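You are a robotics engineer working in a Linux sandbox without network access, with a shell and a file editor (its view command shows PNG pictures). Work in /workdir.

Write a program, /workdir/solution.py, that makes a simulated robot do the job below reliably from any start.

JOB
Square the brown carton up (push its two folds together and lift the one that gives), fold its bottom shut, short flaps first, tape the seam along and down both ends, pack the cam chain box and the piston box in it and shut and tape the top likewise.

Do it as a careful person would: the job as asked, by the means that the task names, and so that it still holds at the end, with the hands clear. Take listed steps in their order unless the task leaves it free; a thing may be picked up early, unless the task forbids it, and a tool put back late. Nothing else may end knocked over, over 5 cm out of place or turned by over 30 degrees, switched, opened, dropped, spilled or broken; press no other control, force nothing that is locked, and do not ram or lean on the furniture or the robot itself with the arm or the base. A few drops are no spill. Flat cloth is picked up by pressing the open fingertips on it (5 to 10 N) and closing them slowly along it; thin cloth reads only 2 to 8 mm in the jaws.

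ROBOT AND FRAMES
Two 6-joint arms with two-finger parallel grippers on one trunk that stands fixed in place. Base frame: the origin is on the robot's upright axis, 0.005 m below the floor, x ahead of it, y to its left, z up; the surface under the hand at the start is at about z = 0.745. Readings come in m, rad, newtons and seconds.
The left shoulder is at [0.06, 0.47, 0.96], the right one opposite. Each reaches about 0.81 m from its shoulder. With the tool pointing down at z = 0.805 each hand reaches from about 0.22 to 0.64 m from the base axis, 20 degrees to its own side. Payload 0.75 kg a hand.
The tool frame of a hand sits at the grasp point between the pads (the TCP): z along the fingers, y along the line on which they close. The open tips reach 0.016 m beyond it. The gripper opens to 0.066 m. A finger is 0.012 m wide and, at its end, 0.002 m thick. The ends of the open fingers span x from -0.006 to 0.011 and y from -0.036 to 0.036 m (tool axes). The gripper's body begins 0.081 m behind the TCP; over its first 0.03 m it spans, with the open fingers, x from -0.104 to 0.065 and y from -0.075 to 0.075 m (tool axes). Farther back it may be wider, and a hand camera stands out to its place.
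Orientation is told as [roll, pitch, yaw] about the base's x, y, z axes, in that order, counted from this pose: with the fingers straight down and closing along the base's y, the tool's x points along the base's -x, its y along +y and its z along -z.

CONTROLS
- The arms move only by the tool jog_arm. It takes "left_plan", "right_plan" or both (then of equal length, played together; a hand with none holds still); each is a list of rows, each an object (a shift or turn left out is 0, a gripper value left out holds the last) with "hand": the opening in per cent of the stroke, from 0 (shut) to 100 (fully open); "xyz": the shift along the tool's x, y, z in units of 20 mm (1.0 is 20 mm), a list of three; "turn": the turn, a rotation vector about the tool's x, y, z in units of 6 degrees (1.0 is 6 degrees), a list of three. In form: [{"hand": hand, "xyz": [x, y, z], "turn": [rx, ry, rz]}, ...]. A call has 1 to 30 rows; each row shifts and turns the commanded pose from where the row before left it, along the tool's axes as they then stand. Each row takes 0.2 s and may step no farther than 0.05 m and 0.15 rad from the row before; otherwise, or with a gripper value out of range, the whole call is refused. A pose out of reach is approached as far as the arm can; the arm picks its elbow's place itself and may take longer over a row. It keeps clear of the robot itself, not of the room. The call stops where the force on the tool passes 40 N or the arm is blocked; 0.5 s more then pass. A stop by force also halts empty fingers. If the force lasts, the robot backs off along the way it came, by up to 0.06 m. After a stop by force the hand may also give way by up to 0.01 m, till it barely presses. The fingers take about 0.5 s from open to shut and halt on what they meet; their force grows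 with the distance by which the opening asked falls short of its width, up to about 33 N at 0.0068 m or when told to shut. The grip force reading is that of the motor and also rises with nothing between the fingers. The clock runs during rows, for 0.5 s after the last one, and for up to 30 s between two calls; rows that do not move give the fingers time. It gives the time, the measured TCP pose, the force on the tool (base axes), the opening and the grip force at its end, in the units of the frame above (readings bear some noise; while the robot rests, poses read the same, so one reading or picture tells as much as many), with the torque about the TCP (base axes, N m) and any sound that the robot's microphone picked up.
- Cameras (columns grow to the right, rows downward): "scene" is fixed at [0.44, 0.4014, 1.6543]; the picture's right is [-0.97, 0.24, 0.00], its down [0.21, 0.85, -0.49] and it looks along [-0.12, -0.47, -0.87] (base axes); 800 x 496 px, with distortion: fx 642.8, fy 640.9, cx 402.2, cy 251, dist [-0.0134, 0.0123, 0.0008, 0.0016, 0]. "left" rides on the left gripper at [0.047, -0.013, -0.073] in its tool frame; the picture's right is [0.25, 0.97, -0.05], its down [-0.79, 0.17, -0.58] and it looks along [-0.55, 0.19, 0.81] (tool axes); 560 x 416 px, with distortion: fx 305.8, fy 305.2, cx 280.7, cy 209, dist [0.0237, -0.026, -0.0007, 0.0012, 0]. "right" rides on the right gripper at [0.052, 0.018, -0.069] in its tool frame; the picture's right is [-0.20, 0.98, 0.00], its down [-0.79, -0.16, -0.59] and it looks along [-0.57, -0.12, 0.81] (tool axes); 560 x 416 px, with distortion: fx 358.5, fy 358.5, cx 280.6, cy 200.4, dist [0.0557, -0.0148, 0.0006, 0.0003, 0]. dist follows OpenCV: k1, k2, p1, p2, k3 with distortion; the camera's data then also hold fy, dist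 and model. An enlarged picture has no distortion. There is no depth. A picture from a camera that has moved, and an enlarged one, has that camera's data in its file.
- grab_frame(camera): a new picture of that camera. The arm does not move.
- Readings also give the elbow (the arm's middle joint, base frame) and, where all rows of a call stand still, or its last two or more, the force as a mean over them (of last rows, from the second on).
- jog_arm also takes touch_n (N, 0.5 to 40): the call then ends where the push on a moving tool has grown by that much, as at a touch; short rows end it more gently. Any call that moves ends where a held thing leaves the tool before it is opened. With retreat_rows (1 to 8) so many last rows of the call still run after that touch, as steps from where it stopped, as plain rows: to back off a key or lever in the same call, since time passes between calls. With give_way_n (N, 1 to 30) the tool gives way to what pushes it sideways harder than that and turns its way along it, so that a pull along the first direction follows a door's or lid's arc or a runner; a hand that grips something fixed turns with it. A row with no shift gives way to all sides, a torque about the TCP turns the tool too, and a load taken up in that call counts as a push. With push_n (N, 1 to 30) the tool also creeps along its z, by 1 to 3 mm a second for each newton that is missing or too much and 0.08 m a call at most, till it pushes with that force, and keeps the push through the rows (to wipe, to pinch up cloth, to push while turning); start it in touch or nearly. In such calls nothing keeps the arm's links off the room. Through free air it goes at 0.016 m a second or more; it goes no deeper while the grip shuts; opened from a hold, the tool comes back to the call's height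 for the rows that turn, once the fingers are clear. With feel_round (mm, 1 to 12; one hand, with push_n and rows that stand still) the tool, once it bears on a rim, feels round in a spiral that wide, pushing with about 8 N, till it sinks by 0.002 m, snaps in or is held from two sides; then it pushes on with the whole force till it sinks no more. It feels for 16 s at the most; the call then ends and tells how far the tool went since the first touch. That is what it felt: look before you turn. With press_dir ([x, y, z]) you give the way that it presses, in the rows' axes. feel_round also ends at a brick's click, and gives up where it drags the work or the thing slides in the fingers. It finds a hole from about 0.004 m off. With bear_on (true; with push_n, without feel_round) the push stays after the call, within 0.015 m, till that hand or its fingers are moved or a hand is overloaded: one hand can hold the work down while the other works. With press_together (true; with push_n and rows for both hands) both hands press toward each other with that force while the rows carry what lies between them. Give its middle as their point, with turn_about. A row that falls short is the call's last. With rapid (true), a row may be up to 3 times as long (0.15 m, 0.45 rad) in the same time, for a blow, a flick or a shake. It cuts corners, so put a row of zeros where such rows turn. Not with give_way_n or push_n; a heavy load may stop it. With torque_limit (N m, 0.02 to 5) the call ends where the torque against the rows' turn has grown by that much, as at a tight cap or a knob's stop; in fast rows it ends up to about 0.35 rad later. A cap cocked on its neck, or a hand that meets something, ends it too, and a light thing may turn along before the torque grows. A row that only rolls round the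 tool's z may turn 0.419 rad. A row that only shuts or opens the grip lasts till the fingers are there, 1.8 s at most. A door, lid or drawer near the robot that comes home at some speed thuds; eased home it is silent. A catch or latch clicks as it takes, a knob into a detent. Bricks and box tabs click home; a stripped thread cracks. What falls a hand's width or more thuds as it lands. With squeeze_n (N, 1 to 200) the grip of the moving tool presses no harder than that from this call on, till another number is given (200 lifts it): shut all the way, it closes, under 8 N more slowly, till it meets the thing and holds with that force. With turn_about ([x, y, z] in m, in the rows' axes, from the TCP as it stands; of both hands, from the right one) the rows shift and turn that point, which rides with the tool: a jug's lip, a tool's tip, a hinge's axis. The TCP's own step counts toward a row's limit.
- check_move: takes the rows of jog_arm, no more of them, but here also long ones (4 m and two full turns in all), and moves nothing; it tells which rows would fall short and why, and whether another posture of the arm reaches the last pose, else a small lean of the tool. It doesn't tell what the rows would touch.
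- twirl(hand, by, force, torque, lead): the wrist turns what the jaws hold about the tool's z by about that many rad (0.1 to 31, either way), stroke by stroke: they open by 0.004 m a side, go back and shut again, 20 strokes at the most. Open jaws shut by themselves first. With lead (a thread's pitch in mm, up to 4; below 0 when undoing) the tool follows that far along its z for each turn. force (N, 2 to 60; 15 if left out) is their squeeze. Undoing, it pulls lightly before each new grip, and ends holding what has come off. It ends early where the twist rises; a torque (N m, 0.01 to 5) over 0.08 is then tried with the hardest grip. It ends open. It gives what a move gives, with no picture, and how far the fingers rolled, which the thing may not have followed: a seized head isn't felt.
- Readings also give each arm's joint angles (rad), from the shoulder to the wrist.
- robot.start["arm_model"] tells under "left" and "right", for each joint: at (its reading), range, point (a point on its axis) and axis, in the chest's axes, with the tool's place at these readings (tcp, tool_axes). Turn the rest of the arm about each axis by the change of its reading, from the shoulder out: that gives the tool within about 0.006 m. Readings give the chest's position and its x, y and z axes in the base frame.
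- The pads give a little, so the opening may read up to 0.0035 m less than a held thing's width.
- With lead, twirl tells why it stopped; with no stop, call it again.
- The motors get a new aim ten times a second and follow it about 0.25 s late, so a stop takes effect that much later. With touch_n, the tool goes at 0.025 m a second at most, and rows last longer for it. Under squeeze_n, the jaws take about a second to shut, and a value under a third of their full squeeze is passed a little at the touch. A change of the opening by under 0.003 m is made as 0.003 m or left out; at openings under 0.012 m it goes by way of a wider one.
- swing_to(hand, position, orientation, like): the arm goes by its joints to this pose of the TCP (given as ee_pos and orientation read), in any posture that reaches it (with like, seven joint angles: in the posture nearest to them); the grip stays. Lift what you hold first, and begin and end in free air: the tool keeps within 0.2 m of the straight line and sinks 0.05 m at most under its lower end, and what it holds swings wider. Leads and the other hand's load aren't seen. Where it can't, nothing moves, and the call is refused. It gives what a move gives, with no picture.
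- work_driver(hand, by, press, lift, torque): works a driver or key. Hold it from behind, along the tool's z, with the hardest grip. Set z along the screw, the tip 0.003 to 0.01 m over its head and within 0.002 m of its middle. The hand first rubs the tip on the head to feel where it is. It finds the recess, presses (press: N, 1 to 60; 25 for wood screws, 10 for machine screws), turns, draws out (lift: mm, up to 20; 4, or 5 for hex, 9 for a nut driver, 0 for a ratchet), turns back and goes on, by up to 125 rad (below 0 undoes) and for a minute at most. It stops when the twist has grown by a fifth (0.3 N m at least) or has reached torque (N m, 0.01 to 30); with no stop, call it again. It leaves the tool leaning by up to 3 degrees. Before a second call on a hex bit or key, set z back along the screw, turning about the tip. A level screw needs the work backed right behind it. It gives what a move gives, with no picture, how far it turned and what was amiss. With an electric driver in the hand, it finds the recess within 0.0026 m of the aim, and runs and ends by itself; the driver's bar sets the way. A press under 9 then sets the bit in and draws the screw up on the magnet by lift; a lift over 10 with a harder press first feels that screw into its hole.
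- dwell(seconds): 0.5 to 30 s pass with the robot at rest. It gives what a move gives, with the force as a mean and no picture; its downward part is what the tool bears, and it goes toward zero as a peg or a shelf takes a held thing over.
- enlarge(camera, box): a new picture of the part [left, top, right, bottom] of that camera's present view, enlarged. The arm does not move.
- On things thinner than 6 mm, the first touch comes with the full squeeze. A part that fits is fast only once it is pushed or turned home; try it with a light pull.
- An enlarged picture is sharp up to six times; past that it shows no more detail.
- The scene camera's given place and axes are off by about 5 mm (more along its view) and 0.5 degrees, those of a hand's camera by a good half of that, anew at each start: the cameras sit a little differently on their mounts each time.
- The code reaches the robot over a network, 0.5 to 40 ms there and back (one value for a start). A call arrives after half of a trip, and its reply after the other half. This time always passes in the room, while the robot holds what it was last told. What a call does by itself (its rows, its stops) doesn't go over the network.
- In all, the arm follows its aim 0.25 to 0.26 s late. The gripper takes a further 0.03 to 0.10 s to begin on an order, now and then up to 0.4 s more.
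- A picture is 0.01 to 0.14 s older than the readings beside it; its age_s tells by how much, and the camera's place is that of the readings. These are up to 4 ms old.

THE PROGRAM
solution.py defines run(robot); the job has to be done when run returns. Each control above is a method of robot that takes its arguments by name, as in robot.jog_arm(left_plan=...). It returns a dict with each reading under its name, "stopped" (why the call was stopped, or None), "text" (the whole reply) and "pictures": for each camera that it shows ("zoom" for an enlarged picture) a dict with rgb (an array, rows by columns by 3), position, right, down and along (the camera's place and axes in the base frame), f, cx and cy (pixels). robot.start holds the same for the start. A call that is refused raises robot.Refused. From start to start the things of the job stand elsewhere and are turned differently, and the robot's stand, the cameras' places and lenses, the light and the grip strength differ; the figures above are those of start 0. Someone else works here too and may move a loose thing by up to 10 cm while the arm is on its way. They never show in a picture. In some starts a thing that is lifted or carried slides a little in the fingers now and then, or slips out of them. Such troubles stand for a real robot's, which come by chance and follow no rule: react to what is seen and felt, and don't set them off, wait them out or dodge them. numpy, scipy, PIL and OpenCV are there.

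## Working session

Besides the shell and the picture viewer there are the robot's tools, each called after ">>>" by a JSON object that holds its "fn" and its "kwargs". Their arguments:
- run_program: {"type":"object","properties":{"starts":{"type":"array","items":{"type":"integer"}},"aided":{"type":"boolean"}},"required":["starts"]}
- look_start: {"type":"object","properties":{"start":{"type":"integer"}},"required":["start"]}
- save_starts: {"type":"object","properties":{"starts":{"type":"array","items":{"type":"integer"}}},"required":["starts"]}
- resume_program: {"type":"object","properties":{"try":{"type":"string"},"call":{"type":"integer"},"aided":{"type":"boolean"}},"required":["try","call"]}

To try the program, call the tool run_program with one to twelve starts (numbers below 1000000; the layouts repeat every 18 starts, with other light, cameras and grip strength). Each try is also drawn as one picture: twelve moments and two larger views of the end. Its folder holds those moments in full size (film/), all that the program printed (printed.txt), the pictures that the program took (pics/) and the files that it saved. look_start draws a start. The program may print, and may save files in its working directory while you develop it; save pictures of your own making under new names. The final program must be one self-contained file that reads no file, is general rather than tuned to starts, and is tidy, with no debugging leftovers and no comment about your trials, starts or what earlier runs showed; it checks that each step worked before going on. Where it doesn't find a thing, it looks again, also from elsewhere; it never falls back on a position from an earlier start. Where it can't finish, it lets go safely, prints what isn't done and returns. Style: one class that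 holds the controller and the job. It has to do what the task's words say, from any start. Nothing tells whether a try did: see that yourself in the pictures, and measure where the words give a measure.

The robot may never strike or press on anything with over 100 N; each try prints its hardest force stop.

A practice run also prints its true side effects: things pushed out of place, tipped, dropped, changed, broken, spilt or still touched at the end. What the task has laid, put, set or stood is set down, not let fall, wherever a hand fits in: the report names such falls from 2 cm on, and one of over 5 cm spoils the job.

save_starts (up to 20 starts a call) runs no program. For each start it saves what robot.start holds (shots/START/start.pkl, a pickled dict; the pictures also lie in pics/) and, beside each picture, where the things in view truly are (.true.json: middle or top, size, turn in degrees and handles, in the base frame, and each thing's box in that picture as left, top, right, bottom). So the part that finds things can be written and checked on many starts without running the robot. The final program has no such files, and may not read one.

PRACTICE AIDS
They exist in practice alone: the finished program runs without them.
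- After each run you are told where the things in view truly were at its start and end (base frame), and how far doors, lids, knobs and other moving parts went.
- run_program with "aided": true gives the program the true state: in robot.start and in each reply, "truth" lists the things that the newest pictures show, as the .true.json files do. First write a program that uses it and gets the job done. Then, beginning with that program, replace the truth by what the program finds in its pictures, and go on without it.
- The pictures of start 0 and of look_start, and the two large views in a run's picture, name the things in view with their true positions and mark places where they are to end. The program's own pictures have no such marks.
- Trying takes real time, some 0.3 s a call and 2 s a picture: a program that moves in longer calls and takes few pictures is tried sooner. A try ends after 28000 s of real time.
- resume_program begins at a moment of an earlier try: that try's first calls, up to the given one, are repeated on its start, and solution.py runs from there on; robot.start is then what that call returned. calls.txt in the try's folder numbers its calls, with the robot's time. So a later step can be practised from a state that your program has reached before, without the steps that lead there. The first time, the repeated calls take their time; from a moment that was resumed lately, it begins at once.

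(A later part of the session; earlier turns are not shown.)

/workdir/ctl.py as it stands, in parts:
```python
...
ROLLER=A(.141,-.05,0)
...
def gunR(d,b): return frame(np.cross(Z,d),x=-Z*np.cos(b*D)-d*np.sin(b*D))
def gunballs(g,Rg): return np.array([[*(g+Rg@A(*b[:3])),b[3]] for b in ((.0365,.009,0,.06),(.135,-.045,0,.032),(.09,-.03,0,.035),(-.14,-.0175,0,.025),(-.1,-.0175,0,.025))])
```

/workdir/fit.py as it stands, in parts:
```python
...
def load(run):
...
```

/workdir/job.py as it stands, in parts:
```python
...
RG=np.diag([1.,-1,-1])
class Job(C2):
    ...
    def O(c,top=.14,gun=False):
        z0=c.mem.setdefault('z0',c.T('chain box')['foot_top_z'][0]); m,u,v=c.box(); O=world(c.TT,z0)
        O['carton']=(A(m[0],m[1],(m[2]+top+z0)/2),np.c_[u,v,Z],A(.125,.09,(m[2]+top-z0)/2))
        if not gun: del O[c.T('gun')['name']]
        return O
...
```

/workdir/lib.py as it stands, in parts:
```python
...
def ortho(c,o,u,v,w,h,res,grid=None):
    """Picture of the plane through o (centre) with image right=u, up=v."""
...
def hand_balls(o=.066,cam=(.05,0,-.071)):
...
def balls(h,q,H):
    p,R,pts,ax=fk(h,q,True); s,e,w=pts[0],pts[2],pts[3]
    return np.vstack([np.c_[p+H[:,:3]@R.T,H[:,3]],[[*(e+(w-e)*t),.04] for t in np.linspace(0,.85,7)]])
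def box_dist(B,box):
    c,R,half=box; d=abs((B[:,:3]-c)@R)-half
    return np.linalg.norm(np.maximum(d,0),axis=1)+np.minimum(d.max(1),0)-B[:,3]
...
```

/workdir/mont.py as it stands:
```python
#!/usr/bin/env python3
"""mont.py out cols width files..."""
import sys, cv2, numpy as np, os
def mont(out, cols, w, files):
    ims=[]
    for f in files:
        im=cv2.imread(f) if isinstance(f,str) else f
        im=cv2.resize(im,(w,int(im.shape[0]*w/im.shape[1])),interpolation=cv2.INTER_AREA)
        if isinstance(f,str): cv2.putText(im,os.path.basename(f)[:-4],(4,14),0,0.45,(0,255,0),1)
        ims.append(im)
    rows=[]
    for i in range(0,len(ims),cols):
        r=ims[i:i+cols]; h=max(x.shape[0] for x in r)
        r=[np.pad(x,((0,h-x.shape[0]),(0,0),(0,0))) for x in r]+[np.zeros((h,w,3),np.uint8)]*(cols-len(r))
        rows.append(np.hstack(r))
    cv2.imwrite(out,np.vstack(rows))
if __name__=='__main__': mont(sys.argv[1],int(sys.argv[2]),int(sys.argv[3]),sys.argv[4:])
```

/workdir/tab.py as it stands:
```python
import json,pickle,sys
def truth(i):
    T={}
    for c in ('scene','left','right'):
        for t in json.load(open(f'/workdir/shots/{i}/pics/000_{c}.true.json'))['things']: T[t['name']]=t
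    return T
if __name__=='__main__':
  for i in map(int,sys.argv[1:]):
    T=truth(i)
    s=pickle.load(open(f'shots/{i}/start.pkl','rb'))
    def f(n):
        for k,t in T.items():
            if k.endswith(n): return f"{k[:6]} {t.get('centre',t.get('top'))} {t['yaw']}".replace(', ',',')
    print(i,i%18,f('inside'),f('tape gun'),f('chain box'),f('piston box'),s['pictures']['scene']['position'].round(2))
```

View /workdir/view/a.png

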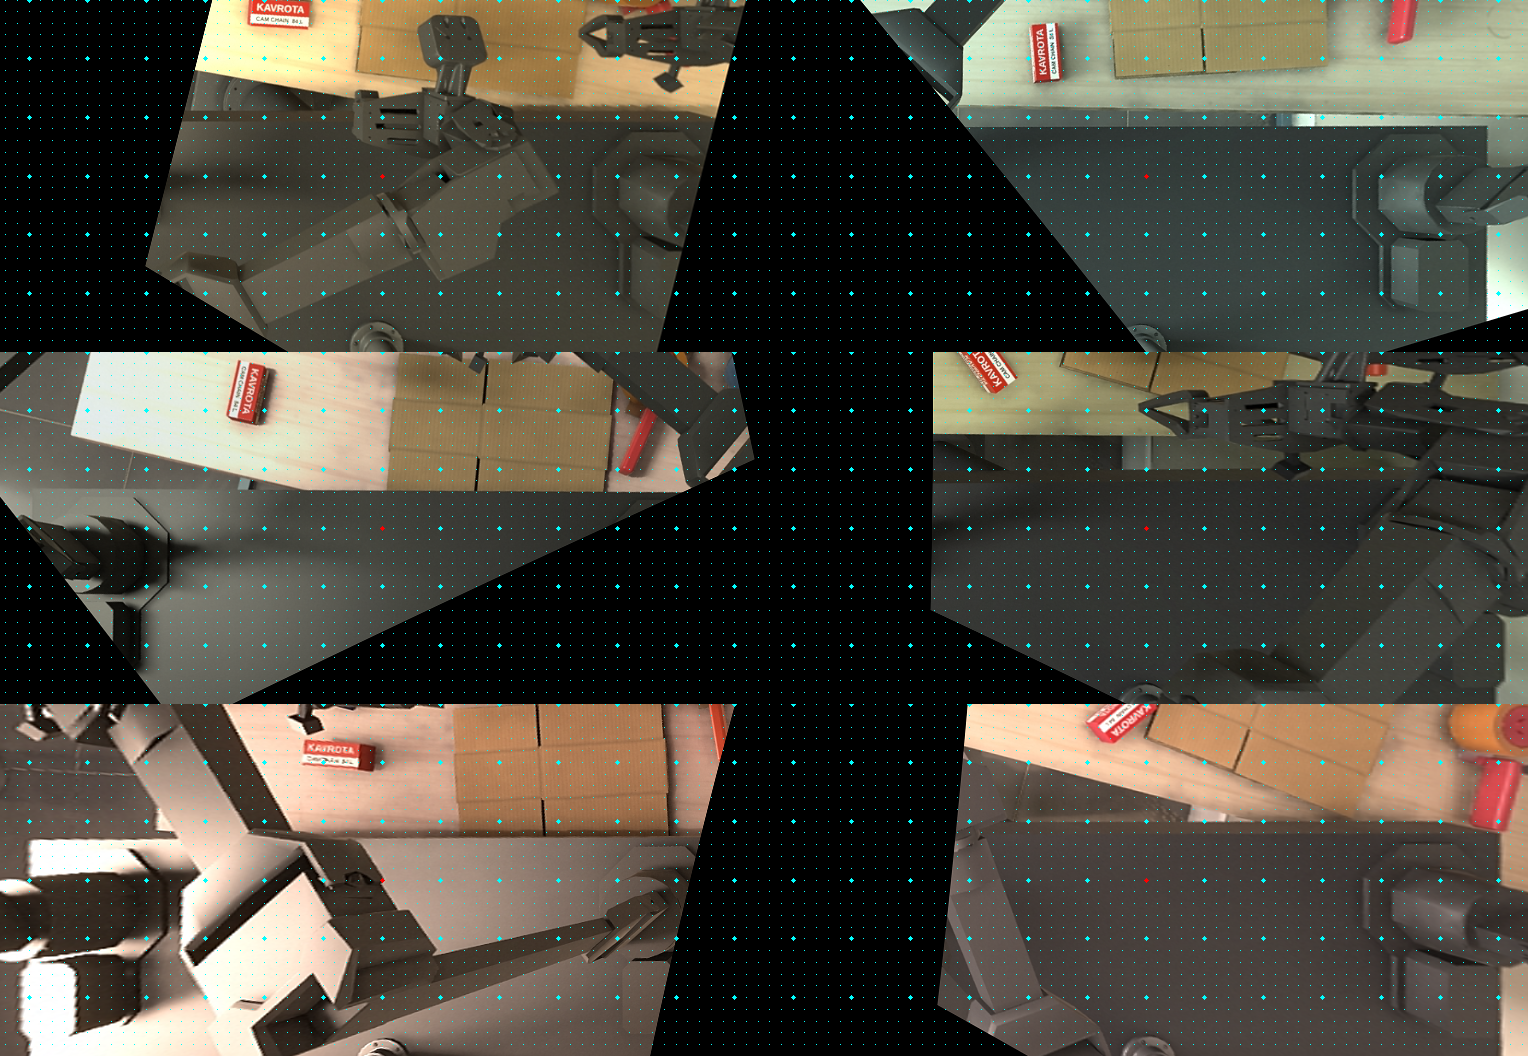

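View /workdir/view/b.png

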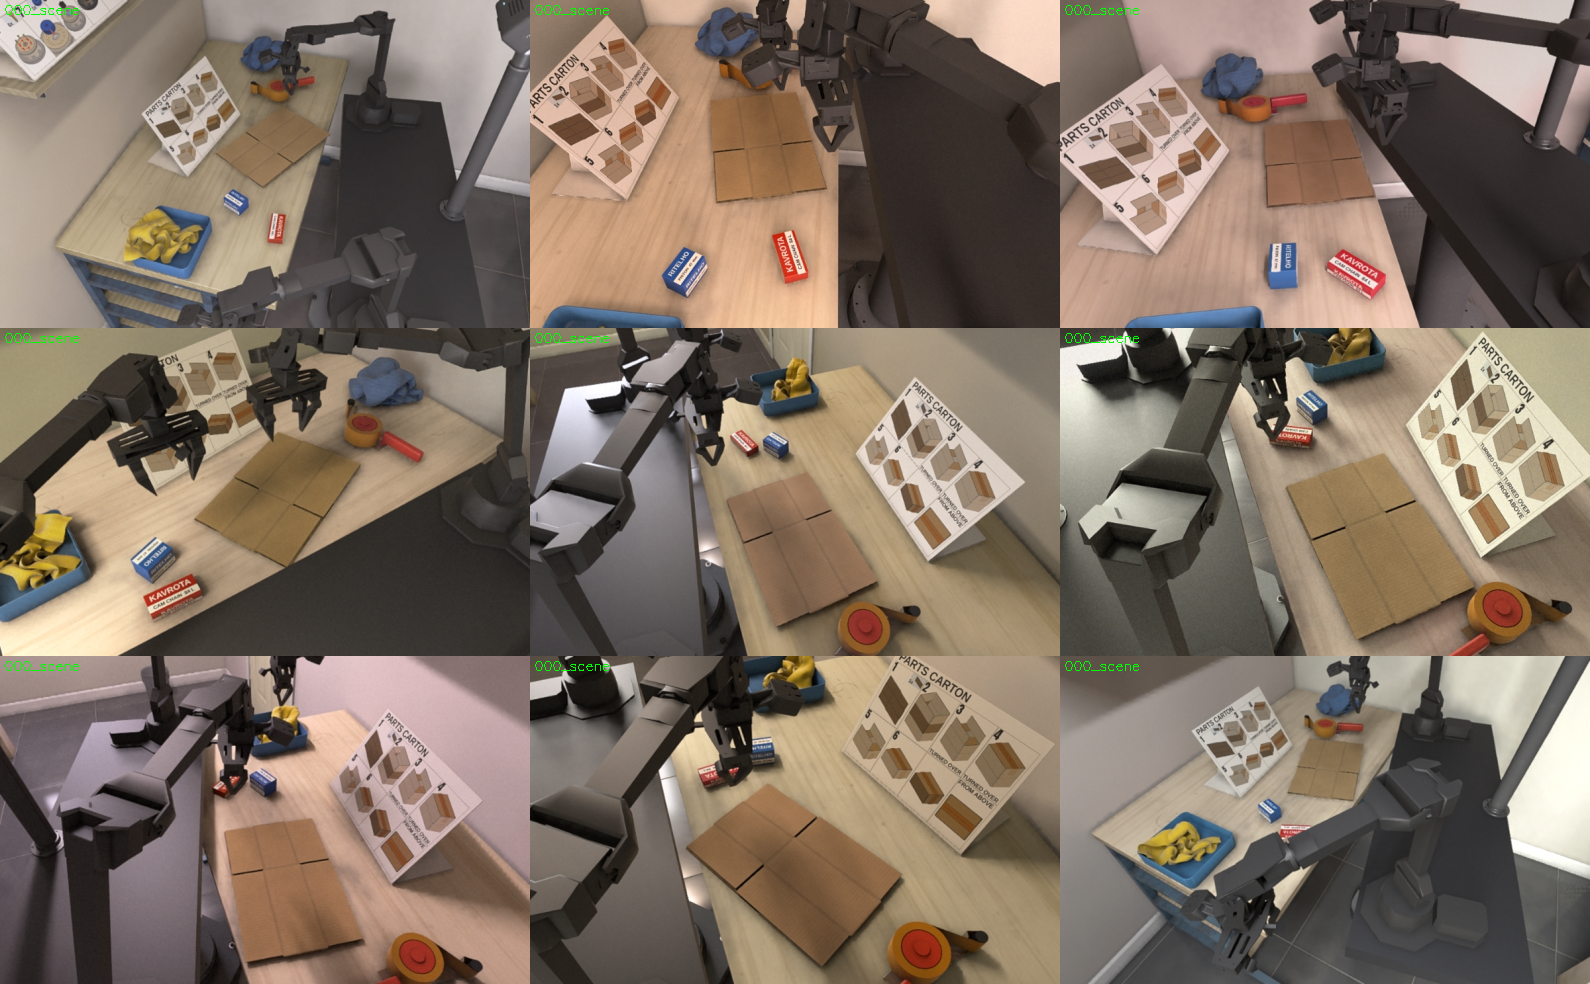

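```bash
cd /workdir && cat > /tmp/a.py <<'E'
from job import *
from mont import mont
from tab import truth
ims=[]
for i in range(18):
    c=pickle.load(open(f'shots/{i}/start.pkl','rb'))['pictures']['scene']; z=truth(i)['piston box']['foot_top_z'][0]
    res=.0028; im=ortho(c,A(.55,-.05,z),-Y,X,1.5,.76,res)
    px=lambda x,y:(int(im.shape[1]/2-(y+.05)/res),int(im.shape[0]/2-(x-.55)/res))
    for x in np.arange(.2,.95,.1):
        for y in np.arange(-.8,.75,.1): cv2.circle(im,px(x,y),2 if abs(y)<.01 or abs(x-.5)<.01 else 1,(0,255,0),-1)
    cv2.rectangle(im,px(.28,.04),px(.46,-.2),(255,0,255),1); cv2.putText(im,str(i),(4,20),0,.7,(0,255,255),2)
    ims.append(im)
mont('view/a.png',3,535,ims)
E
python3 - < /tmp/a.py
```

```text
(no output)
```

View /workdir/view/a.png

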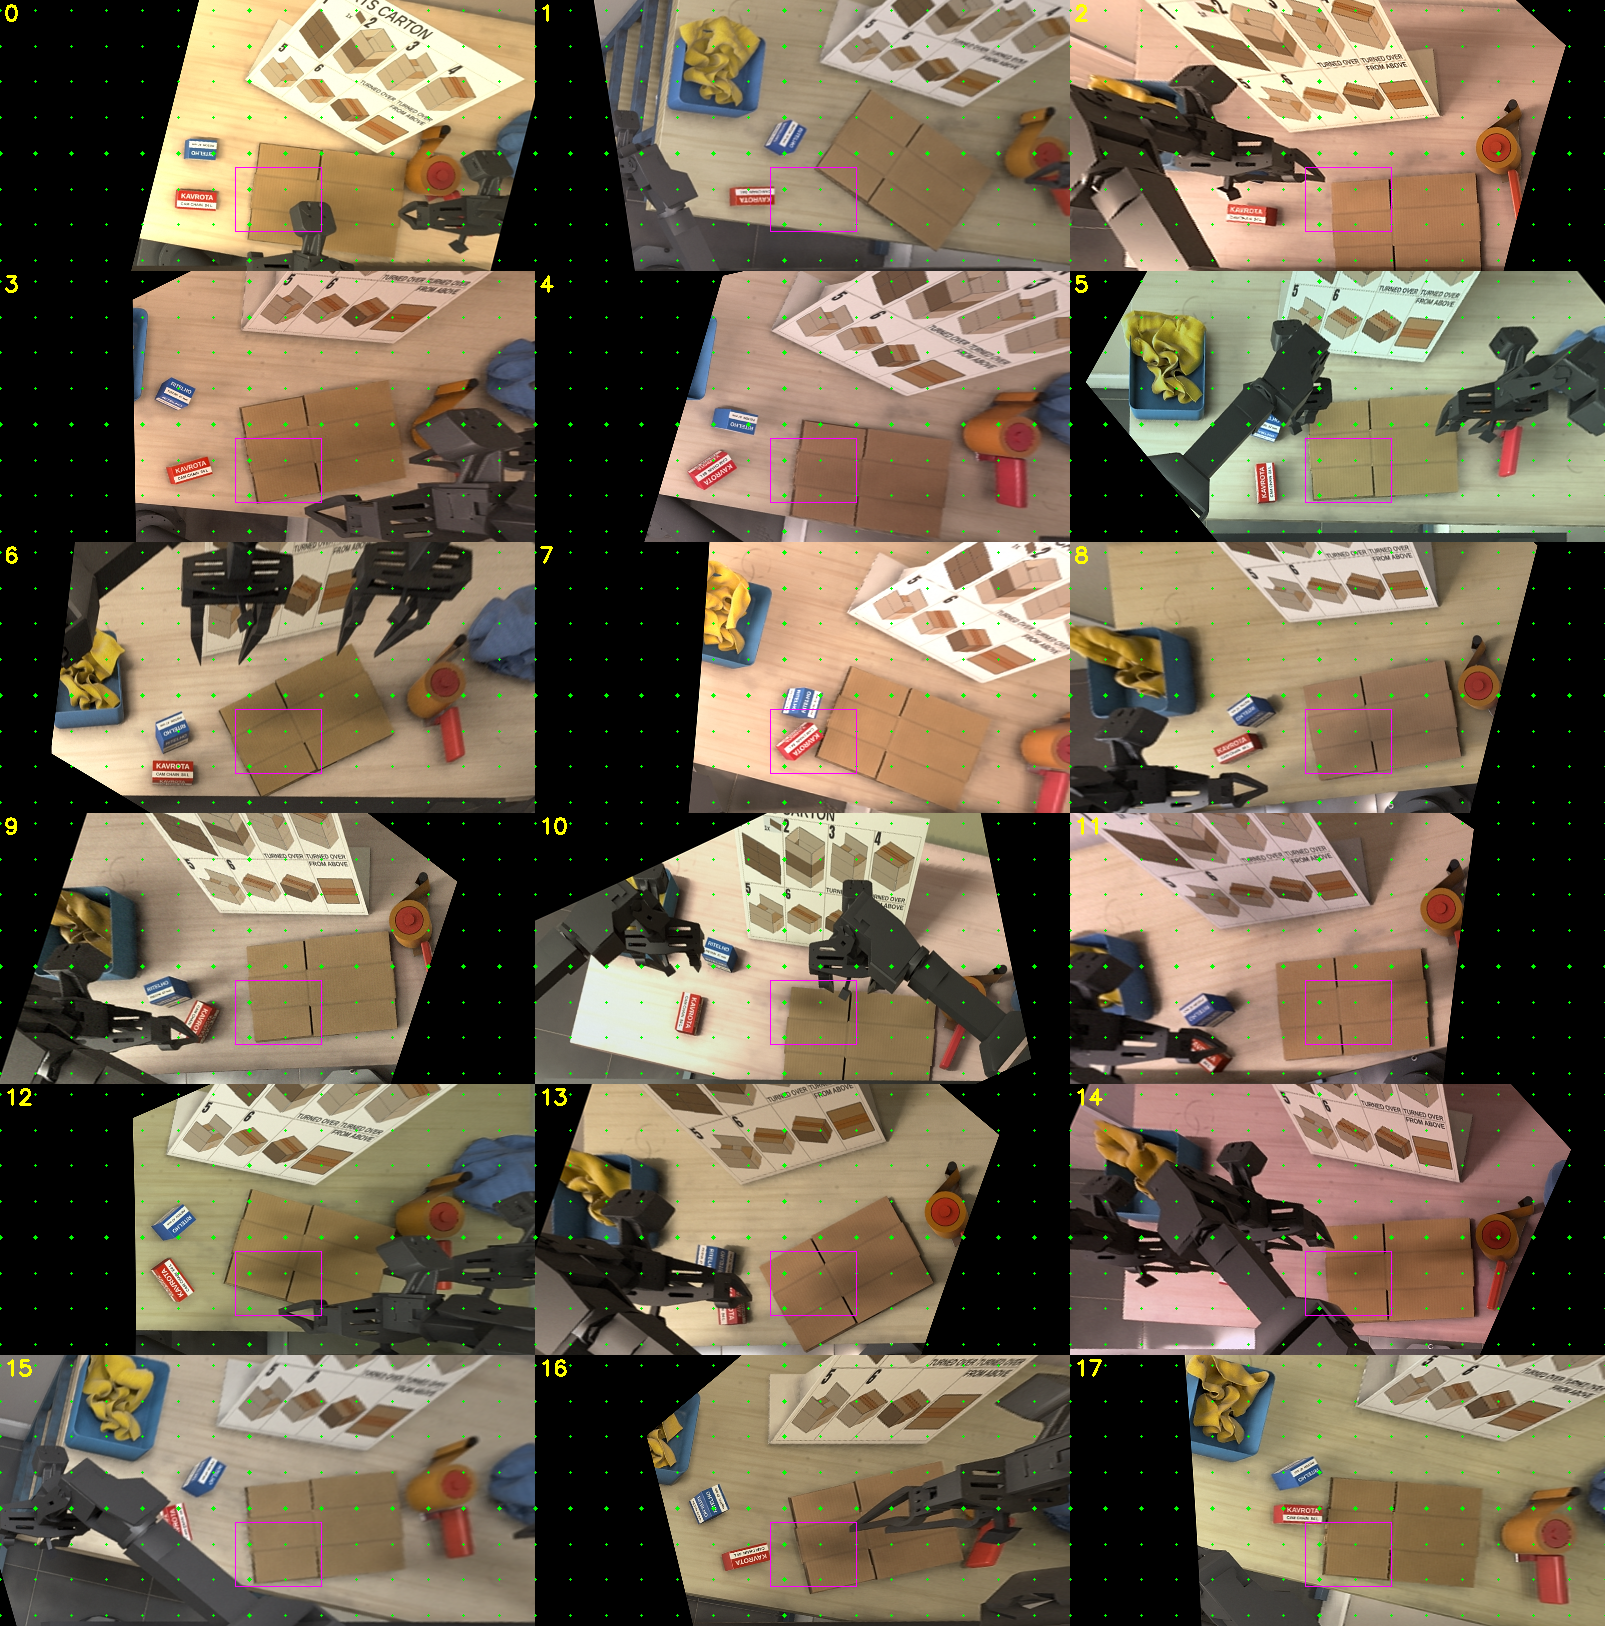

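```bash
cd /workdir && cat > /tmp/a.py <<'E'
from job import *
g0=A(.059,-.016,-.003); Rg=RG
H=hand_balls(.022); G=gunballs(g0,Rg)
def stroke(m,u,top):
    E=.136; W=[(-E-.015,-.06,-45),(-E,-.06,-45),(-E,0,-45),(-.12,.012,0),(0,.012,20),(.12,.012,48),(E,0,50),(E,-.085,50),(E,-.085,33)]
    res=[]
    for br in (0,1):
        q=None; dk=bs=9; reach=0; lim=9; jump=0; ok=True
        for a,b in zip(W,W[1:]):
            for t in np.linspace(0,1,6):
                s,z,be=A(*a)+(A(*b)-a)*t; R=gunR(-u,be)@Rg.T; p=A(*m,top)-u*s+z*Z-R@(g0+Rg@ROLLER)
                S=ik('right',p,R)
                if not S: ok=False; break
                q1=(sorted(S,key=DOWN)[-br] if q is None else min(S,key=lambda x:abs(x-q).max()))
                if q is not None: jump=max(jump,abs(q1-q).max())
                q=q1; B=balls('right',q,H)
                dk=min(dk,box_dist(B,(A(0,0,.81),np.eye(3),A(.185,.65,.025))).min())
                bs=min(bs,(np.linalg.norm(B[:len(H),:2]-SH['right'][:2],axis=1)-B[:len(H),3]).min()-.065)
                reach=max(reach,np.linalg.norm(p-.1997*R[:,2]-SH['right'])); lim=min(lim,(q-LO).min(),(HI-q).min())
            if not ok: break
        if ok and jump<.6: res.append(f'{dk*1e3:3.0f},{bs*1e3:3.0f},{reach*1e3:3.0f},{lim/D:2.0f}')
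    return (res[0] if res else '-').ljust(15)
for top in (.73+.11,.75+.19):
  for mx in (.35,.42):
    print('top',top,'mx',mx,'deck,base,reach,lim   my=0,-.04,-.08,-.12,-.16')
    for yaw in (-30,-45,-60,-75,-90):
        print(yaw,' '.join(stroke((mx,my),Rz(yaw*D)@X,top) for my in (0,-.04,-.08,-.12,-.16)))
E
python3 - < /tmp/a.py
```

```text
top 0.84 mx 0.35 deck,base,reach,lim   my=0,-.04,-.08,-.12,-.16
-30   6,250,491,19    6,215,481,21    6,181,474,22    6,146,470,22    6,112,470,22 
-45   6,236,524,16    6,208,484,22    6,179,444,27    6,151,405,32    6,123,384,32 
-60 -                 6,164,566, 7    6,144,526,15    6,124,486,22    6,104,446,26 
-75 -               -               -                 6, 69,560, 8    6, 58,521,13 
-90 -               -               -               -               -              
top 0.84 mx 0.42 deck,base,reach,lim   my=0,-.04,-.08,-.12,-.16
-30   6,285,558, 8    6,251,549, 9    6,216,543,11    6,181,540,11    6,147,540,11 
-45   6,285,523,16    6,257,484,22    6,229,450,25    6,200,449,25    6,172,452,24 
-60 -                 6,225,568, 6    6,205,529,15    6,185,489,21    6,165,450,26 
-75 -               -               -                35,136,569, 6   35,126,529,15 
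-90 -               -               -               -               -              
top 0.94 mx 0.35 deck,base,reach,lim   my=0,-.04,-.08,-.12,-.16
-30 106,250,488,32  106,215,478,33  106,181,471,34  106,146,468,35  106,112,468,35 
-45 106,236,538,27  106,208,500,34  106,179,462,40  106,151,424,43  106,123,386,40 
-60 -               106,164,579,17  106,144,540,26  106,124,502,33  106,104,463,37 
-75 -               -               -               106, 69,574,18  -              
-90 -               -               -               -               -              
top 0.94 mx 0.42 deck,base,reach,lim   my=0,-.04,-.08,-.12,-.16
-30 106,285,555,18  106,251,547,20  106,216,541,22  106,181,537,22  106,147,537,22 
-45 106,285,538,27  106,257,499,34  106,229,461,38  106,200,446,38  106,172,449,38 
-60 -               106,225,582,16  106,205,543,26  106,185,505,33  106,165,467,39 
-75 -               -               -               123,136,582,16  123,126,544,25 
-90 -               -               -               -               -              
```

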